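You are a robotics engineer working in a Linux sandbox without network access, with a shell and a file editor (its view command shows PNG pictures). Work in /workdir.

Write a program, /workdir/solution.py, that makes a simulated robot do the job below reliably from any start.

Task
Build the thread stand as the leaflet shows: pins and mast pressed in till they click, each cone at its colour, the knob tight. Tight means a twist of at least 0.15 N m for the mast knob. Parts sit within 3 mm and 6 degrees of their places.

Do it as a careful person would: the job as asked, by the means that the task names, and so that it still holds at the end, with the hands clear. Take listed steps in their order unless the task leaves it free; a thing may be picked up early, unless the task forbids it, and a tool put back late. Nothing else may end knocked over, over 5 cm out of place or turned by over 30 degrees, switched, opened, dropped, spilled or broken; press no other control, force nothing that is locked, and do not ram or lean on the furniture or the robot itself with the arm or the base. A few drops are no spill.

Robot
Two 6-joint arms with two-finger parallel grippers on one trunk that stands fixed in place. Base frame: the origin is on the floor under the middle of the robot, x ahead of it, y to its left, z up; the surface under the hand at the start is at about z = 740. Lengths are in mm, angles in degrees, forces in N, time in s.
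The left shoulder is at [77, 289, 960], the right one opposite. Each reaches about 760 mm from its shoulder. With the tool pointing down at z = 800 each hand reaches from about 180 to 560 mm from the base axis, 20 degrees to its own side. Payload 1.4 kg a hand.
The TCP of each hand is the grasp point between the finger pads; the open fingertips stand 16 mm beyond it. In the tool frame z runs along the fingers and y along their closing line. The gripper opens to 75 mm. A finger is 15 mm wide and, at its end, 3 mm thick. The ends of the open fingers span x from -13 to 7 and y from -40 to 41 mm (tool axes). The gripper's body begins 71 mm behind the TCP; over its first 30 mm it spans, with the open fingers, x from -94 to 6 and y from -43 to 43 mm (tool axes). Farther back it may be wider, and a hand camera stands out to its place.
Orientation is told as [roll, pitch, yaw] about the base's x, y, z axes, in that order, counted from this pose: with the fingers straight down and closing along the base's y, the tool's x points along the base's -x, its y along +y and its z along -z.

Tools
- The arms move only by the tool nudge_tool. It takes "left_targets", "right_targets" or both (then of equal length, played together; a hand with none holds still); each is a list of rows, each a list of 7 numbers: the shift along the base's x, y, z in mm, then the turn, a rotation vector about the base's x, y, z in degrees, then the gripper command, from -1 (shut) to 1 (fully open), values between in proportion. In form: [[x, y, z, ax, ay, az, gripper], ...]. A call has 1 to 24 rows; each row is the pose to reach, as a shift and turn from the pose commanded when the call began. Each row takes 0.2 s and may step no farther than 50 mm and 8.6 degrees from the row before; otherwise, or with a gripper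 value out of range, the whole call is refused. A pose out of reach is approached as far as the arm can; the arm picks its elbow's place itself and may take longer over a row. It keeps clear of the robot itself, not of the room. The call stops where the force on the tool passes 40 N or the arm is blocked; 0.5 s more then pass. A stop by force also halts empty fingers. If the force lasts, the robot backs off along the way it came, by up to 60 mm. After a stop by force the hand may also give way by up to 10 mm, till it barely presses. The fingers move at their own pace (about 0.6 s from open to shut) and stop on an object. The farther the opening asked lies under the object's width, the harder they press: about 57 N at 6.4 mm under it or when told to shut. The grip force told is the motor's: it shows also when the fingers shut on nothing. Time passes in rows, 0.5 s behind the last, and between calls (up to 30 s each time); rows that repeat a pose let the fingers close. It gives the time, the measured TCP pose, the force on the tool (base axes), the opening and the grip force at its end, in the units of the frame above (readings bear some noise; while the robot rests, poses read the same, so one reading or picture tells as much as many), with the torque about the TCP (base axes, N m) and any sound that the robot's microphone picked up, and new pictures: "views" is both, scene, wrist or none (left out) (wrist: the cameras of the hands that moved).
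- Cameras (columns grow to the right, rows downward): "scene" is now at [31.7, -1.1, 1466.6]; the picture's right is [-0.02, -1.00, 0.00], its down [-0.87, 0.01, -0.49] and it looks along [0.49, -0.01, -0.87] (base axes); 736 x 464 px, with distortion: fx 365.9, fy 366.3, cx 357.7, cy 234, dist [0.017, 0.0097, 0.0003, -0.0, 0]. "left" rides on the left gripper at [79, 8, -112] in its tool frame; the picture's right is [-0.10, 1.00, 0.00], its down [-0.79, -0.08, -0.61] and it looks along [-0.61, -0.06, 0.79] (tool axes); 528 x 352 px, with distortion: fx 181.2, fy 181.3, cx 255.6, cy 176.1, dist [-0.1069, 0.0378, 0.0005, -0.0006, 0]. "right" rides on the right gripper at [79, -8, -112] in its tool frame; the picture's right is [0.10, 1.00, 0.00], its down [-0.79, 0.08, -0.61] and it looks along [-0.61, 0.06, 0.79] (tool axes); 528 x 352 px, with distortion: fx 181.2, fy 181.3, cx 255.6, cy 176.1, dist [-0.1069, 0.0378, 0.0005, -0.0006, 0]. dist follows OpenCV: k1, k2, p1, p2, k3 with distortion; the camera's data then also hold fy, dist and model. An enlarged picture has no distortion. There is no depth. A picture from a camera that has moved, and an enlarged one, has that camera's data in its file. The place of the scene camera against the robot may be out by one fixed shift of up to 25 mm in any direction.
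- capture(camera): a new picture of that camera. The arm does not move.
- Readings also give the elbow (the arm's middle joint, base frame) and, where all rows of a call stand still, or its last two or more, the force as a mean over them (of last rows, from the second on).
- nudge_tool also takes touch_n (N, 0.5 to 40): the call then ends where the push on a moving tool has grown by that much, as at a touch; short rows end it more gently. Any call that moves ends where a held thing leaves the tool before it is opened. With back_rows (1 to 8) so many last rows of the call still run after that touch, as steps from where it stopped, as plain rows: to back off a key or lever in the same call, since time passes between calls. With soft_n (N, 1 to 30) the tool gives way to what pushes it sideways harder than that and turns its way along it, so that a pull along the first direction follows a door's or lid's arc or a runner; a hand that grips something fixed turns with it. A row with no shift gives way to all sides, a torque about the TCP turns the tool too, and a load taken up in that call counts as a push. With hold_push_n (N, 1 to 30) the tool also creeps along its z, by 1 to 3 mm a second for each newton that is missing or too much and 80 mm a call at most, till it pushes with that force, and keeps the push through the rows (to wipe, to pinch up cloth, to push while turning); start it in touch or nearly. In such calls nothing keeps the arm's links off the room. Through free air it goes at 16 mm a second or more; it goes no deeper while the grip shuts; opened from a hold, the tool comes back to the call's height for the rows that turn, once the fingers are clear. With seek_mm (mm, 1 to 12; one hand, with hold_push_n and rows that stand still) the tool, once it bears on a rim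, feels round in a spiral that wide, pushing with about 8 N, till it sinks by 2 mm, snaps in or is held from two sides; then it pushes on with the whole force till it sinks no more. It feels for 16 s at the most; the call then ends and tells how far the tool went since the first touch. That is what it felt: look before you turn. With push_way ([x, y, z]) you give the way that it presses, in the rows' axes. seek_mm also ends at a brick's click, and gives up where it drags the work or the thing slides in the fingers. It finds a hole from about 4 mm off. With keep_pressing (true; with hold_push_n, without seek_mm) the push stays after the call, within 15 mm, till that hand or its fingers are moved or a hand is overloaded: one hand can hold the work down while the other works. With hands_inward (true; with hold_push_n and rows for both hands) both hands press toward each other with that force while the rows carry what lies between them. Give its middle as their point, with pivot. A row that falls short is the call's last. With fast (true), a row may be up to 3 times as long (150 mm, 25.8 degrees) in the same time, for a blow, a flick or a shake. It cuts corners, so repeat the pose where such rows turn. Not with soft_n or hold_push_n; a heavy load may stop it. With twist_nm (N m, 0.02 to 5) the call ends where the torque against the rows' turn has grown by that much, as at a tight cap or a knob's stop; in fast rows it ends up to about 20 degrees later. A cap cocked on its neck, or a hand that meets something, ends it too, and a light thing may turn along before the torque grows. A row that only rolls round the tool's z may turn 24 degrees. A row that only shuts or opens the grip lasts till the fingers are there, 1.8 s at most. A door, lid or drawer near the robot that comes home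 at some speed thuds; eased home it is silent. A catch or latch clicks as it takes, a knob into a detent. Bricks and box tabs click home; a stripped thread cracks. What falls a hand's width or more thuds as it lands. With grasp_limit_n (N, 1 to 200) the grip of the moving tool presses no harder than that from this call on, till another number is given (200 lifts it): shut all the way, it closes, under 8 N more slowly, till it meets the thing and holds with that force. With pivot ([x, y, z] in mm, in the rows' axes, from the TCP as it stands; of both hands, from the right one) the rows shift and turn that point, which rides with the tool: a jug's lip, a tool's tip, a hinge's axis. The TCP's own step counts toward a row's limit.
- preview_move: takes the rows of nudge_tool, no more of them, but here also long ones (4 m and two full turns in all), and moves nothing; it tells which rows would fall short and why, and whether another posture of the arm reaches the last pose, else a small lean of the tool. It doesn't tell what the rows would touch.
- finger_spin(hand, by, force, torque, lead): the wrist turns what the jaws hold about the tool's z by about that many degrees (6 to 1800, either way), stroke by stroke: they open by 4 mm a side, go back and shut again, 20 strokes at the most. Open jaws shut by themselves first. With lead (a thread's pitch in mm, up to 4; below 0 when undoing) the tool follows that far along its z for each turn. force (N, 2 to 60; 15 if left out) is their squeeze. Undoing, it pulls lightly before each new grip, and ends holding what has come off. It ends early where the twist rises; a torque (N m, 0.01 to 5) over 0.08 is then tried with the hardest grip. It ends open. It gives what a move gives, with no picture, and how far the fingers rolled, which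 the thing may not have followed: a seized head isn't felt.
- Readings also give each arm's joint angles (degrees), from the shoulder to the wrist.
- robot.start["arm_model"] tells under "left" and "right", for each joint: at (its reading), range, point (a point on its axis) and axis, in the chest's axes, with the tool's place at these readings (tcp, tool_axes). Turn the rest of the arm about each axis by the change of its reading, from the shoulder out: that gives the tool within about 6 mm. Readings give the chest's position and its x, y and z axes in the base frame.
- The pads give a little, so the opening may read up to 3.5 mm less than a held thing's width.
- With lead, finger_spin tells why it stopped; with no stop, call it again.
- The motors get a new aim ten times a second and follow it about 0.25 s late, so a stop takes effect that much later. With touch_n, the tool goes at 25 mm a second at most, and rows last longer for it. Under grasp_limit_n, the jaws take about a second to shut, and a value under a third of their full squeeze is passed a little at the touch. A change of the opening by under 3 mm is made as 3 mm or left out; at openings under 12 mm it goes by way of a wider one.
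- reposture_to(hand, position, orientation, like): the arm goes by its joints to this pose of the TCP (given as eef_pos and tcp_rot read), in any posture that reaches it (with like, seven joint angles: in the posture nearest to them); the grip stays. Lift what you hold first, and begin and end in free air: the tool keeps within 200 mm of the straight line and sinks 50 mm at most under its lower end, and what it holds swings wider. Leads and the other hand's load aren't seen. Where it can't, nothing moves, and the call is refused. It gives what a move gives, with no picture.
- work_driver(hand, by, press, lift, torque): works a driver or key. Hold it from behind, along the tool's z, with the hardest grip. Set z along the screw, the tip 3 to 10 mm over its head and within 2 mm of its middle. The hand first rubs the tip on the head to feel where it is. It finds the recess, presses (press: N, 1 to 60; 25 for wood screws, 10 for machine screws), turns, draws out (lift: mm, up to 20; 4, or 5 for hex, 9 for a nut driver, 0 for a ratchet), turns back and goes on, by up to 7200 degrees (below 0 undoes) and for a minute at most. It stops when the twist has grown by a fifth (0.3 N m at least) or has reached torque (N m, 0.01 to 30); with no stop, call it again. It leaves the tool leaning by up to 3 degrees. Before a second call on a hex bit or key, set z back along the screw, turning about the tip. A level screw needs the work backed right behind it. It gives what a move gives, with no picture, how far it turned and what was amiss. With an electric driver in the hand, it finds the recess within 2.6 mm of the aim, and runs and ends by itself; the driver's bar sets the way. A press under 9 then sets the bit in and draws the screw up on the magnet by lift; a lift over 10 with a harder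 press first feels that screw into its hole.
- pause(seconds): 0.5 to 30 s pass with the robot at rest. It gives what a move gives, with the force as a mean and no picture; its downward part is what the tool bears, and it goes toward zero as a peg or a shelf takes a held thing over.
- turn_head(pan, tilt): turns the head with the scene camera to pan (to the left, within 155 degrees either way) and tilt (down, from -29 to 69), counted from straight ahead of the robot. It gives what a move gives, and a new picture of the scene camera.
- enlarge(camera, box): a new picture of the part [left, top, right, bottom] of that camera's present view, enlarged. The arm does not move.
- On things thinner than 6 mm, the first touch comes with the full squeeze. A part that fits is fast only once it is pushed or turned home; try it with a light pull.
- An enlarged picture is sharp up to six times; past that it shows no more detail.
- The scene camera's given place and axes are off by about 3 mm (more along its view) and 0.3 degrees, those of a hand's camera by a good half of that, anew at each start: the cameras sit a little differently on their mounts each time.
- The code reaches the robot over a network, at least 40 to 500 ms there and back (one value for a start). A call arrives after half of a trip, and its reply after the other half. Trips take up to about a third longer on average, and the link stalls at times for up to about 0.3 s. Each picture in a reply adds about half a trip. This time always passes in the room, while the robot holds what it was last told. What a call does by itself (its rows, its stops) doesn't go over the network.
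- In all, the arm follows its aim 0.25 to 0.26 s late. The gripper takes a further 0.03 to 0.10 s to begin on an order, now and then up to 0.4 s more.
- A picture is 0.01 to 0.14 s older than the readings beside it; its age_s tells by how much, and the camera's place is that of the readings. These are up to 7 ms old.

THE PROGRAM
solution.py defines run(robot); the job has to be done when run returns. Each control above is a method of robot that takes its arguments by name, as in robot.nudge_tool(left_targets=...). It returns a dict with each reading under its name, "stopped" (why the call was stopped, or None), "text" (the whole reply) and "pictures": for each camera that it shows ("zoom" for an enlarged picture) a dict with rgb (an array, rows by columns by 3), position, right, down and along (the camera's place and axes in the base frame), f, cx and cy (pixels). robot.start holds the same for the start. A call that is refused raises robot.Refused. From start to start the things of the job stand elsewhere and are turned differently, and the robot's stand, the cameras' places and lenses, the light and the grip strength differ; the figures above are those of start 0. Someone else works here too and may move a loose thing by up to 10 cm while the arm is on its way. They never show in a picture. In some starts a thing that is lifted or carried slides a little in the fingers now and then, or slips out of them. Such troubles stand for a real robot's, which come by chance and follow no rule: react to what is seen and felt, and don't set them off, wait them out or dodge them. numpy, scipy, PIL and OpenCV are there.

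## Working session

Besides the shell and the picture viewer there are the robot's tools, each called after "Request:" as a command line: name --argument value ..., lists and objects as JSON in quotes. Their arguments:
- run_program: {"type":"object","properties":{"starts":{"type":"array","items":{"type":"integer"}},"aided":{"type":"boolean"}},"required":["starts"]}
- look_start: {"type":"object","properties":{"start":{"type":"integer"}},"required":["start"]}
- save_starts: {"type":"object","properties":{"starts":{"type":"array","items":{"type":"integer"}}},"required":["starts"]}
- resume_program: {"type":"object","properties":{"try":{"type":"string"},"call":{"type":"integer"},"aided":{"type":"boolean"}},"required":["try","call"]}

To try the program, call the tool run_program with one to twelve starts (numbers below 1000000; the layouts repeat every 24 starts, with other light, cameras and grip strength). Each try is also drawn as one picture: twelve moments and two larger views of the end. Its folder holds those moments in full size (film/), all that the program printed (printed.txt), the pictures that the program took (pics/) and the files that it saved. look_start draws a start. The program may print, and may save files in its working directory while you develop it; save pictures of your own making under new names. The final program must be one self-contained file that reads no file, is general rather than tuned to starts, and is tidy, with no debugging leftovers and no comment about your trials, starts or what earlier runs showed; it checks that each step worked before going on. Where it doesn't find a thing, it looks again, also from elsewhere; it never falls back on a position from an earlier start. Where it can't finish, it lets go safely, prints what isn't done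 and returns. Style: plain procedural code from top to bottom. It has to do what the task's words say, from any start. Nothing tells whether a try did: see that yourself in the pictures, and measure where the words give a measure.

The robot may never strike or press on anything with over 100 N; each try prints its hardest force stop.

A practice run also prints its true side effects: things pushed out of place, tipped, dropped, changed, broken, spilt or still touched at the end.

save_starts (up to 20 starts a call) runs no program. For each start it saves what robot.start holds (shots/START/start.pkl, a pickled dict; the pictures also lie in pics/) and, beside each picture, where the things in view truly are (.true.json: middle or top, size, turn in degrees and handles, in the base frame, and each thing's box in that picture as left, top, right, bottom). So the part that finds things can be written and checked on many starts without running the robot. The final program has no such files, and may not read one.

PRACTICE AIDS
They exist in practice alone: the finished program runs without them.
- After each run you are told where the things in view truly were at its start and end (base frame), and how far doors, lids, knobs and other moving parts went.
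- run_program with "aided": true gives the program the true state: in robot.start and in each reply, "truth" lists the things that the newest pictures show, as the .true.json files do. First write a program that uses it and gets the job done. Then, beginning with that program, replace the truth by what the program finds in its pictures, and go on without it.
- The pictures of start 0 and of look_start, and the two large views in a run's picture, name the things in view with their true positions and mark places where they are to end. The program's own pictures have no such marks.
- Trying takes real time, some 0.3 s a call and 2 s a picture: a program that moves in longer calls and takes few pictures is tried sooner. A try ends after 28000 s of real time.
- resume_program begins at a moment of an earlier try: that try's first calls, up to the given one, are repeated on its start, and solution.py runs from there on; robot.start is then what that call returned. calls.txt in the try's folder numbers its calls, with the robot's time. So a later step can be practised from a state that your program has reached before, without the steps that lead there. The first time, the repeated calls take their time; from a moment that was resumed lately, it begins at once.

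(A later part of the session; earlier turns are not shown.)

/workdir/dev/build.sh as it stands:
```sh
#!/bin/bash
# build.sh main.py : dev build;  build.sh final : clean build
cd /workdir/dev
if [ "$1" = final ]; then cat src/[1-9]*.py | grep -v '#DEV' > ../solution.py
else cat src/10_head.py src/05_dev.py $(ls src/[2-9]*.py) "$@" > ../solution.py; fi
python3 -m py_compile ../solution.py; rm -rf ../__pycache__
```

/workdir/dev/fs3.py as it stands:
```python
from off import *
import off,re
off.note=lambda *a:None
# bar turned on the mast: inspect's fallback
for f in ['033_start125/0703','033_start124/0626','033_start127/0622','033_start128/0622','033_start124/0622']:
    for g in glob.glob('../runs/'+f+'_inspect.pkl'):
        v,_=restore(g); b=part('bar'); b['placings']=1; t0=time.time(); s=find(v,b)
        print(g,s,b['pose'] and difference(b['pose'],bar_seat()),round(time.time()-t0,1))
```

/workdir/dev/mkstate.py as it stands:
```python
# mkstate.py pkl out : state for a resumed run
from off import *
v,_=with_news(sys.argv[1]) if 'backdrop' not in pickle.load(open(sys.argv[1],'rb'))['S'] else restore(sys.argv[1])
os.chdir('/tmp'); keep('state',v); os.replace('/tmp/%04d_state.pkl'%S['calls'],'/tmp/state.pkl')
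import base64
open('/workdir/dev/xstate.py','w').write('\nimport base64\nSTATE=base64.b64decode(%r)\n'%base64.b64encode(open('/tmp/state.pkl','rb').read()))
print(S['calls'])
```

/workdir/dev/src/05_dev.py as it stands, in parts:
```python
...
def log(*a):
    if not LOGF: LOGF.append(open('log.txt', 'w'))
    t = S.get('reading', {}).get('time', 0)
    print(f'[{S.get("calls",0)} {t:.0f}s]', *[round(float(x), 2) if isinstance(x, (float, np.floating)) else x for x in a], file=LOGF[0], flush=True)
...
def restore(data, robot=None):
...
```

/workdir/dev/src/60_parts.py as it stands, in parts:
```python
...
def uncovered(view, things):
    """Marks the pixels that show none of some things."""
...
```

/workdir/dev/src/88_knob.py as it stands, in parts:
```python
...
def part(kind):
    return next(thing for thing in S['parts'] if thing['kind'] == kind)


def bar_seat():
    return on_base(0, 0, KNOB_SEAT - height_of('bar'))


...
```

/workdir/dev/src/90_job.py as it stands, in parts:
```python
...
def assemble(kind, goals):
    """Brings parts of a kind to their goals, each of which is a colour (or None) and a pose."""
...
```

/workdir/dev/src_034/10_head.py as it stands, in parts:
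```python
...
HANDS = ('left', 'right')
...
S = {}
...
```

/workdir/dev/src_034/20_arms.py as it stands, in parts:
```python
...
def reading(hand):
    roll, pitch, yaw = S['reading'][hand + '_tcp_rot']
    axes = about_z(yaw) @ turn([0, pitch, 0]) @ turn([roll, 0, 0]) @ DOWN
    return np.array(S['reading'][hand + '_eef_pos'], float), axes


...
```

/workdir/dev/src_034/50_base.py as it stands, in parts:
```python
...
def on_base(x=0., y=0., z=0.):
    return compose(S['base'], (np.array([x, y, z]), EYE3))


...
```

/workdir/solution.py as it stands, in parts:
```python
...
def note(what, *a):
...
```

Request:
run_program --starts '[147,150,169]'

```text
start 147: the program ran to its end; ended at 1393 s after 924 calls; force stops 0; side effects: none; picture: runs/035_start147/film.png
truly, at the start (base frame, mm): felt disc middle [380.0, 185.0, 761.0], turned -90.0 degrees; cone holder middle [393.0, -115.0, 766.0], turned -88.0 degrees; yellow overlock cone middle [499.0, 223.0, 793.0], turned 18.0 degrees; felt disc middle [380.0, 100.0, 761.0], turned -90.0 degrees; cone holder middle [408.0, -415.0, 766.0], turned 42.0 degrees; green overlock cone middle [649.0, 192.0, 782.0], turned 159.0 degrees; felt disc middle [295.0, 185.0, 761.0], turned -90.0 degrees; cone holder middle [248.0, -485.0, 766.0], turned -117.0 degrees; red overlock cone middle [472.0, 72.0, 793.0], turned 94.0 degrees; felt disc middle [295.0, 100.0, 761.0], turned -90.0 degrees; cone holder middle [282.0, -185.0, 766.0], turned -65.0 degrees; blue overlock cone middle [542.0, 125.0, 793.0], turned -104.0 degrees; thread guide bar middle [320.0, -130.0, 763.0], turned -90.0 degrees; spool pin middle [545.0, -353.0, 792.0], turned -90.0 degrees; spool pin middle [545.0, -398.0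, 792.0], turned -90.0 degrees; spool pin middle [545.0, -443.0, 792.0], turned -90.0 degrees
truly, at the end (base frame, mm): felt disc middle [491.0, -192.0, 771.0], turned -179.0 degrees; cone holder middle [490.0, -262.0, 789.0], turned 164.0 degrees; yellow overlock cone middle [489.0, -17.0, 816.0], turned -11.0 degrees; felt disc middle [490.0, -19.0, 771.0], turned -69.0 degrees; cone holder middle [490.0, -17.0, 789.0], turned 98.0 degrees; green overlock cone middle [491.0, -87.0, 816.0], turned 144.0 degrees; felt disc middle [490.0, -89.0, 771.0], turned -119.0 degrees; cone holder middle [490.0, -88.0, 789.0], turned 13.0 degrees; red overlock cone middle [488.0, -192.0, 816.0], turned 110.0 degrees; felt disc middle [490.0, -262.0, 771.0], turned -97.0 degrees; cone holder middle [489.0, -192.0, 789.0], turned -98.0 degrees; blue overlock cone middle [489.0, -262.0, 816.0], turned -149.0 degrees; thread guide bar middle [490.0, -140.0, 921.0], turned -90.0 degrees; spool pin middle [490.0, -18.0, 798.0], turned -47.0 degrees; guide mast middle [490.0, -140.0, 846.0], turned -90.0 degrees; mast knob middle [490.0, -140.0, 935.0], turned 168.0 degrees
Trying again: the disc lies badly in the fingers.
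Trying again: the holder is not where it was.
The thread stand is built.

start 150: the program ran to its end; ended at 1388 s after 936 calls; force stops 0; side effects: none; picture: runs/035_start150/film.png
truly, at the start (base frame, mm): felt disc middle [380.0, 185.0, 761.0], turned -90.0 degrees; cone holder middle [404.0, -169.0, 766.0], turned 131.0 degrees; yellow overlock cone middle [465.0, 185.0, 793.0], turned -90.0 degrees; felt disc middle [380.0, 100.0, 761.0], turned -90.0 degrees; cone holder middle [299.0, -299.0, 766.0], turned 35.0 degrees; green overlock cone middle [570.0, 208.0, 793.0], turned -90.0 degrees; felt disc middle [295.0, 185.0, 761.0], turned -90.0 degrees; cone holder middle [403.0, -410.0, 766.0], turned -136.0 degrees; red overlock cone middle [465.0, 100.0, 793.0], turned -90.0 degrees; felt disc middle [295.0, 100.0, 761.0], turned -90.0 degrees; cone holder middle [220.0, -149.0, 751.0], turned -99.0 degrees; blue overlock cone middle [550.0, 100.0, 793.0], turned -90.0 degrees; thread guide bar middle [320.0, -130.0, 763.0], turned -90.0 degrees; spool pin middle [545.0, -353.0, 792.0], turned -90.0 degrees; spool pin middle [545.0, -398.0, 792.0], turned -90.0 degrees; spool pin middle [545.0, -443.0, 792.0], turned -90.0 degrees
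truly, at the end (base frame, mm): felt disc middle [490.0, -17.0, 771.0], turned -119.0 degrees; cone holder middle [490.0, -87.0, 789.0], turned 149.0 degrees; yellow overlock cone middle [491.0, -16.0, 816.0], turned -120.0 degrees; felt disc middle [490.0, -263.0, 771.0], turned -62.0 degrees; cone holder middle [490.0, -192.0, 789.0], turned -7.0 degrees; green overlock cone middle [489.0, -86.0, 816.0], turned -116.0 degrees; felt disc middle [490.0, -88.0, 771.0], turned -120.0 degrees; cone holder middle [490.0, -17.0, 789.0], turned -75.0 degrees; red overlock cone middle [489.0, -193.0, 816.0], turned -77.0 degrees; felt disc middle [489.0, -192.0, 771.0], turned -99.0 degrees; cone holder middle [490.0, -262.0, 789.0], turned 29.0 degrees; blue overlock cone middle [490.0, -262.0, 816.0], turned -116.0 degrees; thread guide bar middle [490.0, -140.0, 921.0], turned 90.0 degrees; spool pin middle [490.0, -18.0, 798.0], turned -45.0 degrees; guide mast middle [490.0, -140.0, 846.0], turned -90.0 degrees; mast knob middle [490.0, -140.0, 935.0], turned -105.0 degrees
Trying again: the right hand was stopped on its way: stopped in row 5 (right hand): the held thing left the tool; the commanded pose is now the measured one.
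The thread stand is built.

start 169: the program ran to its end; ended at 1758 s after 1085 calls; force stops 0; side effects: none; picture: runs/035_start169/film.png
truly, at the start (base frame, mm): felt disc middle [380.0, 235.0, 761.0], turned -90.0 degrees; cone holder middle [288.0, -245.0, 766.0], turned 75.0 degrees; yellow overlock cone middle [487.0, 266.0, 793.0], turned 87.0 degrees; felt disc middle [380.0, 150.0, 761.0], turned -90.0 degrees; cone holder middle [364.0, -226.0, 766.0], turned 79.0 degrees; green overlock cone middle [683.0, 235.0, 758.0], turned -101.0 degrees; felt disc middle [295.0, 235.0, 761.0], turned -90.0 degrees; cone holder middle [402.0, -452.0, 766.0], turned -120.0 degrees; red overlock cone middle [480.0, 186.0, 793.0], turned -76.0 degrees; felt disc middle [295.0, 150.0, 761.0], turned -90.0 degrees; cone holder middle [531.0, -511.0, 751.0], turned 33.0 degrees; blue overlock cone middle [550.0, 150.0, 793.0], turned -90.0 degrees; thread guide bar middle [320.0, -80.0, 763.0], turned -90.0 degrees; spool pin middle [545.0, -303.0, 792.0], turned -90.0 degrees; spool pin middle [545.0, -348.0, 792.0], turned -90.0 degrees; spool pin middle [545.0, -393.0, 792.0], turned -90.0 degrees
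truly, at the end (base frame, mm): felt disc middle [491.0, -38.0, 771.0], turned -131.0 degrees; cone holder middle [489.0, -142.0, 789.0], turned 42.0 degrees; yellow overlock cone middle [491.0, 33.0, 816.0], turned 143.0 degrees; felt disc middle [491.0, -212.0, 771.0], turned -104.0 degrees; cone holder middle [491.0, 32.0, 789.0], turned 125.0 degrees; green overlock cone middle [491.0, -37.0, 816.0], turned -67.0 degrees; felt disc middle [491.0, 32.0, 771.0], turned -75.0 degrees; cone holder middle [490.0, -38.0, 789.0], turned -88.0 degrees; red overlock cone middle [489.0, -143.0, 816.0], turned -107.0 degrees; felt disc middle [490.0, -142.0, 771.0], turned -104.0 degrees; blue overlock cone middle [490.0, -212.0, 816.0], turned -124.0 degrees; thread guide bar middle [490.0, -90.0, 921.0], turned -90.0 degrees; spool pin middle [490.0, 32.0, 798.0], turned -29.0 degrees; guide mast middle [490.0, -90.0, 846.0], turned -91.0 degrees; mast knob middle [490.0, -90.0, 935.0], turned -21.0 degrees; yellow t-shirt middle [517.0, -696.0, 766.0], its own corners (two of the hem, then the upper outer ends) [[535.0, -704.0, 741.0], [501.0, -646.0, 741.0], [479.0, -609.0, 745.0], [583.0, -769.0, 741.0]], the middle of its top edge [516.0, -581.0, 741.0], 24% lying open
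Trying again: the cone is not where it was.
Trying again: the left hand was stopped on its way: stopped in row 11 (left hand): the held thing left the tool; the commanded pose is now the measured one.
Trying again: the left hand was stopped on its way: stopped in row 14 (left hand): the held thing left the tool; the commanded pose is now the measured one.
Trying again: the left hand was stopped on its way: stopped in row 7 (left hand): the held thing left the tool; the commanded pose is now the measured one.
Trying again: the hand met something on its way down to the cone.
The thread stand is built.
```

```bash
cd /workdir/runs; grep -E "held mast|groups" 035_start147/log.txt | cut -c1-140; echo; grep -E "PLAN (bar|knob)|held bar|TROUBLE|found bar|inspect bar|bar turn|HUNT|above its" 035_start150/log.txt | cut -c1-210; echo; grep -E "PLAN|TROUBLE|HUNT" 035_start169/log.txt | cut -c1-150 | tail -32
```

```text
[599 880s] held mast [ 0.2 -0.8 -0.8  0.3  0.3 -0.4] 0.97 ev 0.9 w 13.1

[9 8s] found bar 0.78 [-170.   10.  -10.] [ 0. -0.  1.]
[453 626s] say TROUBLE the right hand was stopped on its way: stopped in row 5 (right hand): the held thing left the tool; the commanded pose is now the measured one
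[663 931s] say inspect bar 0.81 0.9 [ 0.2  0.1 -0.  -0.   0.1 -0. ] False
[663 931s] ==== PLAN bar right 10.86 from [-170.   10.  -10.] up to [  0.   0. 148.] last grip [ 0.   2.4 15. ] tilt 25 margin 92 J [ 47.  49.  94.  57. 107. -39.] > tilt 25 margin 60 J [ 6. 38. 72. 68. 66. 98.
[679 959s] held bar [-1.4  0.  -0.2  0.  -0.4 -0.1] 0.92 ev 0.94 w 17.7
[686 965s] held bar [ 0.7 -0.   0.1  0.  -0.   0.1] 1.0 ev 0.95 w 17.7
[689 967s] held bar [ 0.8 -0.   0.1  0.  -0.1  0.1] 1.0 ev 0.95 w 17.7
[689 967s] say bar above its seat 6.68
[694 971s] held bar [ 0.6  0.   0.4  0.1 -0.   0. ] 0.94 ev 0.9 w 17.7
[702 978s] held bar [ 0.3 -0.  -0.5  0.1  0.2  0.1] 0.98 ev 0.94 w 17.7
[706 982s] held bar [ 0.3  0.  -0.4  0.1 -0.   0. ] 0.98 ev 0.94 w 17.7
[706 982s] say bar above its seat 7.63
[711 985s] held bar [ 0.3 -0.  -0.4  0.  -0.1  0.1] 0.96 ev 0.94 w 17.7
[719 992s] held bar [ 0.1  0.  -0.3  0.   0.8  0. ] 1.0 ev 0.95 w 17.7
[722 994s] held bar [ 0.2 -0.  -0.1  0.1 -0.2  0. ] 0.96 ev 0.89 w 17.7
[722 994s] say bar above its seat 2.13
[727 1001s] say inspect bar 1.13 0.98 [ 0.4 -0.2  0.  -0.   0.  -0. ] False
[729 1001s] ==== PLAN knob right 9.3 from [-145. -267.  -18.] up to [  0.   0. 162.] last grip [-5.6 -3.3 20.7] tilt 23 margin 89 J [-24.  21. 133.  14.  72. -51.] > tilt 23 margin 38 J [ 17.  38.  60.  71.  72
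[766 1043s] say bar turn -0.07 0.97 [-0.2 -0.2  0. ]
[932 1387s] say bar turn -0.2 0.99 [-0.  -0.1  0. ]

[40 53s] ==== PLAN pin right 7.0 from [  54. -213.  -18.] up to [  0. 122. -12.] last grip [-3.1  0.8 60.5] tilt 30 margin 130 J [ 1. 36. 98. 13. 96. 
[72 100s] ==== PLAN pin right 6.9 from [  54. -258.  -18.] up to [  0.  52. -12.] last grip [-3.1  0.8 60.5] tilt 30 margin 127 J [-6. 36. 97. 13. 93.
[137 175s] ==== PLAN pin right 6.83 from [  54. -303.  -18.] up to [ -0. -52. -12.] last grip [-3.1  0.8 60.5] tilt 30 margin 122 J [-11.  37.  96.  1
[169 218s] ==== PLAN pin right 6.61 from [  55. -348.  -18.] up to [  -0. -122.  -12.] last grip [-3.   0.8 60.9] tilt 22 margin 82 J [-17.  45.  81. 
[203 255s] ==== PLAN disc right 8.56 from [-110.  240.  -10.] up to [  -0. -122.    0.] last grip [-3.5 -6.  11.3] tilt 25 margin 54 J [55. 57. 69. 26
[233 308s] ==== PLAN disc right 8.77 from [-195.  240.  -10.] up to [ -0. -52.   0.] last grip [-2.6 -4.6 12.4] tilt 15 margin 53 J [63. 56. 68. 37. 8
[269 365s] ==== PLAN disc left 9.21 from [-109.  325.  -10.] up to [ 0. 52.  0.] last grip [-4.9  1.3 14.1] tilt 30 margin 74 J [ 10.  21. 138.  -5.  
[301 412s] ==== PLAN disc left 8.31 from [-194.  326.  -10.] up to [  0. 122.   0.] last grip [-3.1  5.3 11.9] tilt 20 margin 47 J [ 11.  14. 144.  12
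[334 454s] ==== PLAN holder right 8.05 from [-126. -136.  -18.] up to [  0. 122.   5.] last grip [-5.  -0.  19.5] tilt 23 margin 62 J [ 15.  17. 140. 
[361 496s] ==== PLAN holder right 7.78 from [ -88. -362.  -18.] up to [ 0. 52.  5.] last grip [-5.   0.  19.5] tilt 23 margin 132 J [-28.  27. 122.   
[388 536s] ==== PLAN holder right 7.97 from [-202. -155.  -18.] up to [ -0. -52.   5.] last grip [-2.4 -2.4 20.6] tilt 8 margin 49 J [ 15.  13. 143.  
[414 574s] ==== PLAN holder right 21.21 from [  37. -406.  -16.] LYING to [-112.  141.   -4.] VIA grip [-8.3  0.   6.3] tilt 22 margin 59 J [-23.  56.
[444 626s] ==== PLAN holder left 12.56 from [-113.  139.   -5.] LYING to [  -0. -122.    5.] last grip [-10.8   0.   17.3] tilt 38 margin 26 J [ 16.  
[480 676s] ==== PLAN blue right 9.47 from [ 61. 240. -18.] up to [  -0. -122.    5.] last grip [-2.2 -2.2 63.2] tilt 53 margin 44 J [42. 61. 64. -0. 8
[484 692s] say TROUBLE the cone is not where it was
[490 705s] ==== PLAN red right 8.2 from [ -9. 276. -18.] up to [ -0. -52.   5.] last grip [-2.2 -2.2 49.6] tilt 45 margin 37 J [50. 62. 60. 10. 92.  6
[526 767s] ==== PLAN yellow left 6.99 from [ -2. 356. -18.] up to [  0. 122.   5.] last grip [-3.1  0.8 50.5] tilt 30 margin 160 J [  3.  32. 108.  14
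[539 792s] say TROUBLE the left hand was stopped on its way: stopped in row 11 (left hand): the held thing left the tool; the commanded pose is now th
[544 800s] ==== PLAN blue right 12.64 from [ 44. 301. -18.] up to [  -0. -122.    5.] last grip [-5.2 -5.2 65.3] tilt 60 margin 37 J [48. 65. 60. -8. 
[576 855s] ==== PLAN yellow left 17.26 from [-28. 316.   6.] LYING to [-148.  159.    6.] VIA grip [-0.9 -0.  46.9] tilt 17 margin 90 J [  7.  48.  84
[597 914s] ==== PLAN yellow left 9.38 from [-150.  161.    6.] LYING to [  0. 122.   5.] last grip [-2.8  0.  48.5] tilt 28 margin 40 J [19. 65. 63. 7
[608 948s] say TROUBLE the left hand was stopped on its way: stopped in row 14 (left hand): the held thing left the tool; the commanded pose is now th
[613 956s] ==== PLAN yellow left 14.73 from [-140.  115.    6.] LYING to [  0. 122.   5.] last grip [-10.9   2.9  64.4] tilt 25 margin 54 J [21. 60. 6
[641 1015s] ==== PLAN green left 21.42 from [151. 331.  -5.] LYING to [-148.  159.    6.] VIA grip [ 0.8  0.  46.9] tilt 47 margin 30 J [ 5. 70. 56. 1
[654 1053s] say TROUBLE the left hand was stopped on its way: stopped in row 7 (left hand): the held thing left the tool; the commanded pose is now th
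[660 1063s] ==== PLAN green left 23.98 from [157. 332.  -5.] LYING to [-137. -183.    6.] VIA grip [-2.3  0.  14.9] tilt 47 margin 56 J [ 5. 63. 70.  
[667 1092s] say TROUBLE the hand met something on its way down to the cone
[673 1101s] ==== PLAN green left 25.85 from [160. 333.  -9.] LYING to [-121.  132.    6.] VIA grip [-3.2  0.  31.3] tilt 40 margin 10 J [ 5. 75. 41. 2
[698 1154s] ==== PLAN green left 10.71 from [-122.  133.    6.] LYING to [ 0. 52.  5.] last grip [-3.   0.  48.8] tilt 35 margin 93 J [14. 56. 85. 53.
[736 1205s] ==== PLAN mast right 7.24 from [-190. -310.  -18.] up to [  0.   0. -12.] last grip [ -3.1   0.  110.9] tilt 23 margin 60 J [-28.  -9. 141
[780 1257s] ==== PLAN bar right 10.17 from [-170.   10.  -10.] up to [  0.   0. 148.] last grip [  0.  -36.9  12.9] tilt 25 margin 91 J [ 31.  20. 133
[813 1298s] ==== PLAN knob right 9.1 from [-145. -254.  -18.] up to [  0.   0. 162.] last grip [-5.6 -3.3 20.7] tilt 23 margin 53 J [-15.  14. 143.   
```

View /workdir/runs/035_start150/film.png

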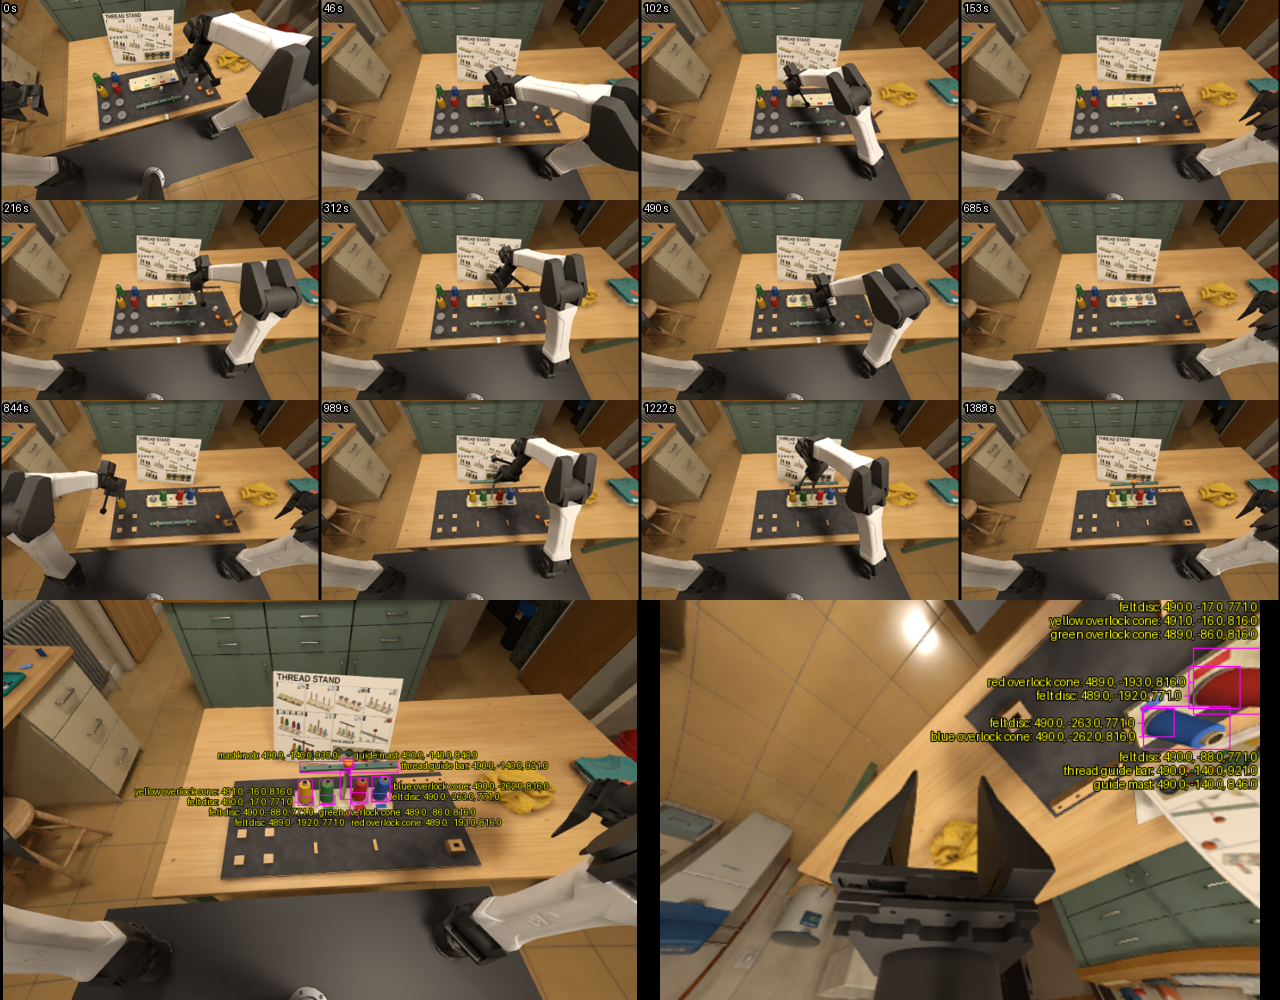

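```bash
cd /workdir/dev; sed -n '/^def start_arms/,/^def /p;/^def anchor/,/^def /p;/^def drive/,/^def /p' src/20_arms.py | cut -c1-140; ls ../runs/035_start150/06[56]*_survey.pkl ../runs/035_start169/08[01]*_survey.pkl
cat > r2.py <<'E'

def run(robot):
    restore(STATE, robot)
    S['reading'] = robot.start
    for hand in HANDS: S[hand]['command'] = reading(hand)
    t = part('bar'); t.update(first=t['pose'], handled=True, exact=False, seen=None, last_seen=on_base(0, 0, 170)[0], pose=bar_seat())
    S['vacant'] *= cv2.erode(uncovered(S['overview'], [dict(t, pose=t['first'])]), np.ones((5, 5)))
    try:
        assemble('bar', [(None, bar_seat())])
        print('ok')
    except Trouble as e:
        log('STOPPED', e); print(e)
E
```

```text
def start_arms():
    for hand in HANDS:
        start = S['robot'].start
        picture = start['pictures'][hand]
        read = reading(hand)
        axis = np.array(start['chest position'], float) + start['arm_model'][hand]['point'][0]
        S[hand] = dict(
            shoulder=np.array([axis[0], axis[1], start['chest position'][2]]), command=read, grip=1., holds=None,
            lost=False, errors=np.zeros(21), doubt=np.diag(ERROR_SPREAD ** 2), checked_at=None, lens=picture,
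            mount=compose(inverse(read), camera_pose(picture)))


def read_angles(hand):
def drive(hand, postures, rest=1, **options):
    """Commands one set of joint angles after the other, and repeats the last."""
    reads = [S[hand]['command']]
    for angles in postures:
        reads += rows_to(reads[-1], forward(hand, angles))
    return send(hand, reads[1:] + reads[-1:] * rest, **options)


def move(hand, *poses, shift=38., **options):
def anchor(hand):
    """In free air a command lies no farther off than the joints' friction allows; returns the rest, taken as sag."""
    angles = read_angles(hand)
    lead = joints(hand, S[hand]['command'])[0] - angles
    allowed = np.clip(lead, -JOINT_PLAY, JOINT_PLAY)
    S[hand]['command'] = forward(hand, angles + allowed)
    return lead - allowed


def is_hindered():
../runs/035_start150/0656_survey.pkl
../runs/035_start150/0661_survey.pkl
../runs/035_start150/0663_survey.pkl
../runs/035_start169/0811_survey.pkl
../runs/035_start169/0813_survey.pkl
```

```bash
cd /workdir/dev; sed -i "/for hand in HANDS: S\[hand\]\['command'\]/d" r2.py; python3 mkstate.py ../runs/035_start150/0663_survey.pkl; ./build.sh xstate.py r2.py
```

```text
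663
```

Request:
resume_program --try "034_start150" --call 691

```text
start 150: the program ran to its end; ended at 1063 s after 66 calls; force stops 0; side effects: none; picture: runs/036_start150/film.png
truly, at the start (base frame, mm): felt disc middle [380.0, 185.0, 761.0], turned -90.0 degrees; cone holder middle [404.0, -169.0, 766.0], turned 131.0 degrees; yellow overlock cone middle [465.0, 185.0, 793.0], turned -90.0 degrees; felt disc middle [380.0, 100.0, 761.0], turned -90.0 degrees; cone holder middle [299.0, -299.0, 766.0], turned 35.0 degrees; green overlock cone middle [570.0, 208.0, 793.0], turned -90.0 degrees; felt disc middle [295.0, 185.0, 761.0], turned -90.0 degrees; cone holder middle [403.0, -410.0, 766.0], turned -136.0 degrees; red overlock cone middle [465.0, 100.0, 793.0], turned -90.0 degrees; felt disc middle [295.0, 100.0, 761.0], turned -90.0 degrees; cone holder middle [220.0, -149.0, 751.0], turned -99.0 degrees; blue overlock cone middle [550.0, 100.0, 793.0], turned -90.0 degrees; thread guide bar middle [320.0, -130.0, 763.0], turned -90.0 degrees; spool pin middle [545.0, -353.0, 792.0], turned -90.0 degrees; spool pin middle [545.0, -398.0, 792.0], turned -90.0 degrees; spool pin middle [545.0, -443.0, 792.0], turned -90.0 degrees
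truly, at the end (base frame, mm): felt disc middle [491.0, -18.0, 771.0], turned -120.0 degrees; cone holder middle [491.0, -88.0, 789.0], turned 146.0 degrees; yellow overlock cone middle [490.0, -17.0, 816.0], turned -117.0 degrees; felt disc middle [489.0, -262.0, 771.0], turned -75.0 degrees; cone holder middle [490.0, -192.0, 789.0], turned -11.0 degrees; green overlock cone middle [491.0, -87.0, 816.0], turned -120.0 degrees; felt disc middle [490.0, -87.0, 771.0], turned -120.0 degrees; cone holder middle [490.0, -18.0, 789.0], turned -91.0 degrees; red overlock cone middle [490.0, -191.0, 816.0], turned -75.0 degrees; felt disc middle [490.0, -191.0, 771.0], turned -104.0 degrees; cone holder middle [490.0, -262.0, 789.0], turned -172.0 degrees; blue overlock cone middle [490.0, -261.0, 816.0], turned -120.0 degrees; thread guide bar middle [490.0, -140.0, 921.0], turned -90.0 degrees; spool pin middle [490.0, -18.0, 798.0], turned -44.0 degrees; spool pin middle [490.0, -88.0, 798.0], turned -45.0 degrees; spool pin middle [490.0, -192.0, 799.0], turned -60.0 degrees
ok
```

```bash
cd /workdir/runs; ls -l --time-style=full-iso 036_start150/log.txt 036_start150/film.png /workdir/dev/xstate.py 035_start147/film.png 035_start169/film.png /workdir/dev/fs3.py | awk '{print $7,$9}'; grep -E "PLAN|held bar|take bar|TROUBLE|found bar|inspect bar|HUNT|above its|DONE" 036_start150/log.txt | cut -c1-190
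cd /workdir/dev; ./build.sh final; awk 'length>120' ../solution.py | wc -l; grep -c "DEV\|note(" ../solution.py; wc -l ../solution.py; python3 - <<'E'
import ast,re,collections
s=open('/workdir/solution.py').read(); t=ast.parse(s)
names=[n.name for n in t.body if isinstance(n,(ast.FunctionDef,ast.ClassDef))]+[x.id for n in t.body if isinstance(n,ast.Assign) for y in n.targets for x in ast.walk(y) if isinstance(x,ast.Name)]
c=collections.Counter(re.findall(r'\w+',s)); print('unused',[n for n in names if c[n]<2 and n!='run'],'blank3',s.count('\n\n\n\n'))
for f in t.body:
    if isinstance(f,ast.FunctionDef):
        st={x.id for x in ast.walk(f) if isinstance(x,ast.Name) and isinstance(x.ctx,ast.Store)}; ld={x.id for x in ast.walk(f) if isinstance(x,ast.Name) and isinstance(x.ctx,ast.Load)}
        u=(st|{a.arg for a in f.args.args})-ld-{'_'}
        if u: print(f.name,u)
E
```

```text
07:07:34.535626248 /workdir/dev/fs3.py
09:07:08.127850762 /workdir/dev/xstate.py
00:00:00.000000000 035_start147/film.png
00:00:00.000000000 035_start169/film.png
00:00:00.000000000 036_start150/film.png
09:41:26.376878421 036_start150/log.txt
[665 966s] say inspect bar -0.56 0.22 [ 1.3 -0.8  0.  -0.   0.   0.1] False
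[665 966s] found bar 0.8 [ 35. 174.  -9.] [ 1.   0.3 -0. ]
[665 966s] ==== PLAN bar left 20.07 from [ 35. 174.  -9.] LYING to [-165.   10.   -2.] VIA grip [-9.5 66.1  4. ] tilt 20 margin 64 J [ 23.  54.  73.  39.  73. -50.] > tilt 37 margin 157 J [ 
[669 974s] take bar [-0.7  0.1  0.2 -0.1  3.6  0.1] 0.98 ev 0.86 w 22.4
[682 994s] held bar [-0.3  0.1  0.5 -0.  -0.3 -0. ] 0.82 ev None w 7.7
[692 1008s] say inspect bar 0.09 0.11 [-0.6 -0.9 -0.  -0.   0.   0.6] False
[692 1008s] found bar 0.79 [-160.   22.  -10.] [0. 0. 1.]
[692 1008s] ==== PLAN bar right 10.8 from [-160.   22.  -10.] up to [  0.   0. 148.] last grip [ 0.  -2.4 15. ] tilt 25 margin 76 J [ 46.  53.  86.  63. 106. -36.] > tilt 25 margin 60 J [ 6.
[696 1018s] take bar [-1.7 -7.2  4.3  0.2 -0.1  0.3] 1.0 ev 0.81 w 30.3
[711 1043s] held bar [-2.3  0.   0.8 -0.4  0.1  0.1] 0.9 ev 0.9 w 17.7
[721 1053s] held bar [ 0.6 -0.1  0.2  0.1 -1.2  0.1] 0.94 ev 0.89 w 17.7
[724 1055s] held bar [ 0.6 -0.1 -0.2  0.1 -0.2  0.1] 0.88 ev 0.85 w 17.7
[724 1055s] say bar above its seat 1.77
[729 1062s] say inspect bar 1.13 0.99 [-0.  -0.   0.  -0.   0.  -0.4] False
[729 1062s] say DONE bar [-0. -0.  0.]
0
0
2457 ../solution.py
unused [] blank3 0
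```

```bash
cd /workdir/dev && cp ../solution.py final_037.py && (test -d src_037 || cp -r src src_037) && wc -l ../solution.py && python3 -c "import ast;ast.parse(open('/workdir/solution.py').read())" && ls /workdir /workdir/runs | tail -30
```

```text
2457 ../solution.py
030_start99
031_start121
031_start122
032_start122
033_start124
033_start125
033_start127
033_start128
033_start130
033_start133
033_start134
033_start135
033_start137
033_start139
033_start140
033_start146
034_start147
034_start150
034_start154
034_start157
034_start158
034_start159
034_start162
034_start165
034_start166
034_start169
035_start147
035_start150
035_start169
036_start150
```

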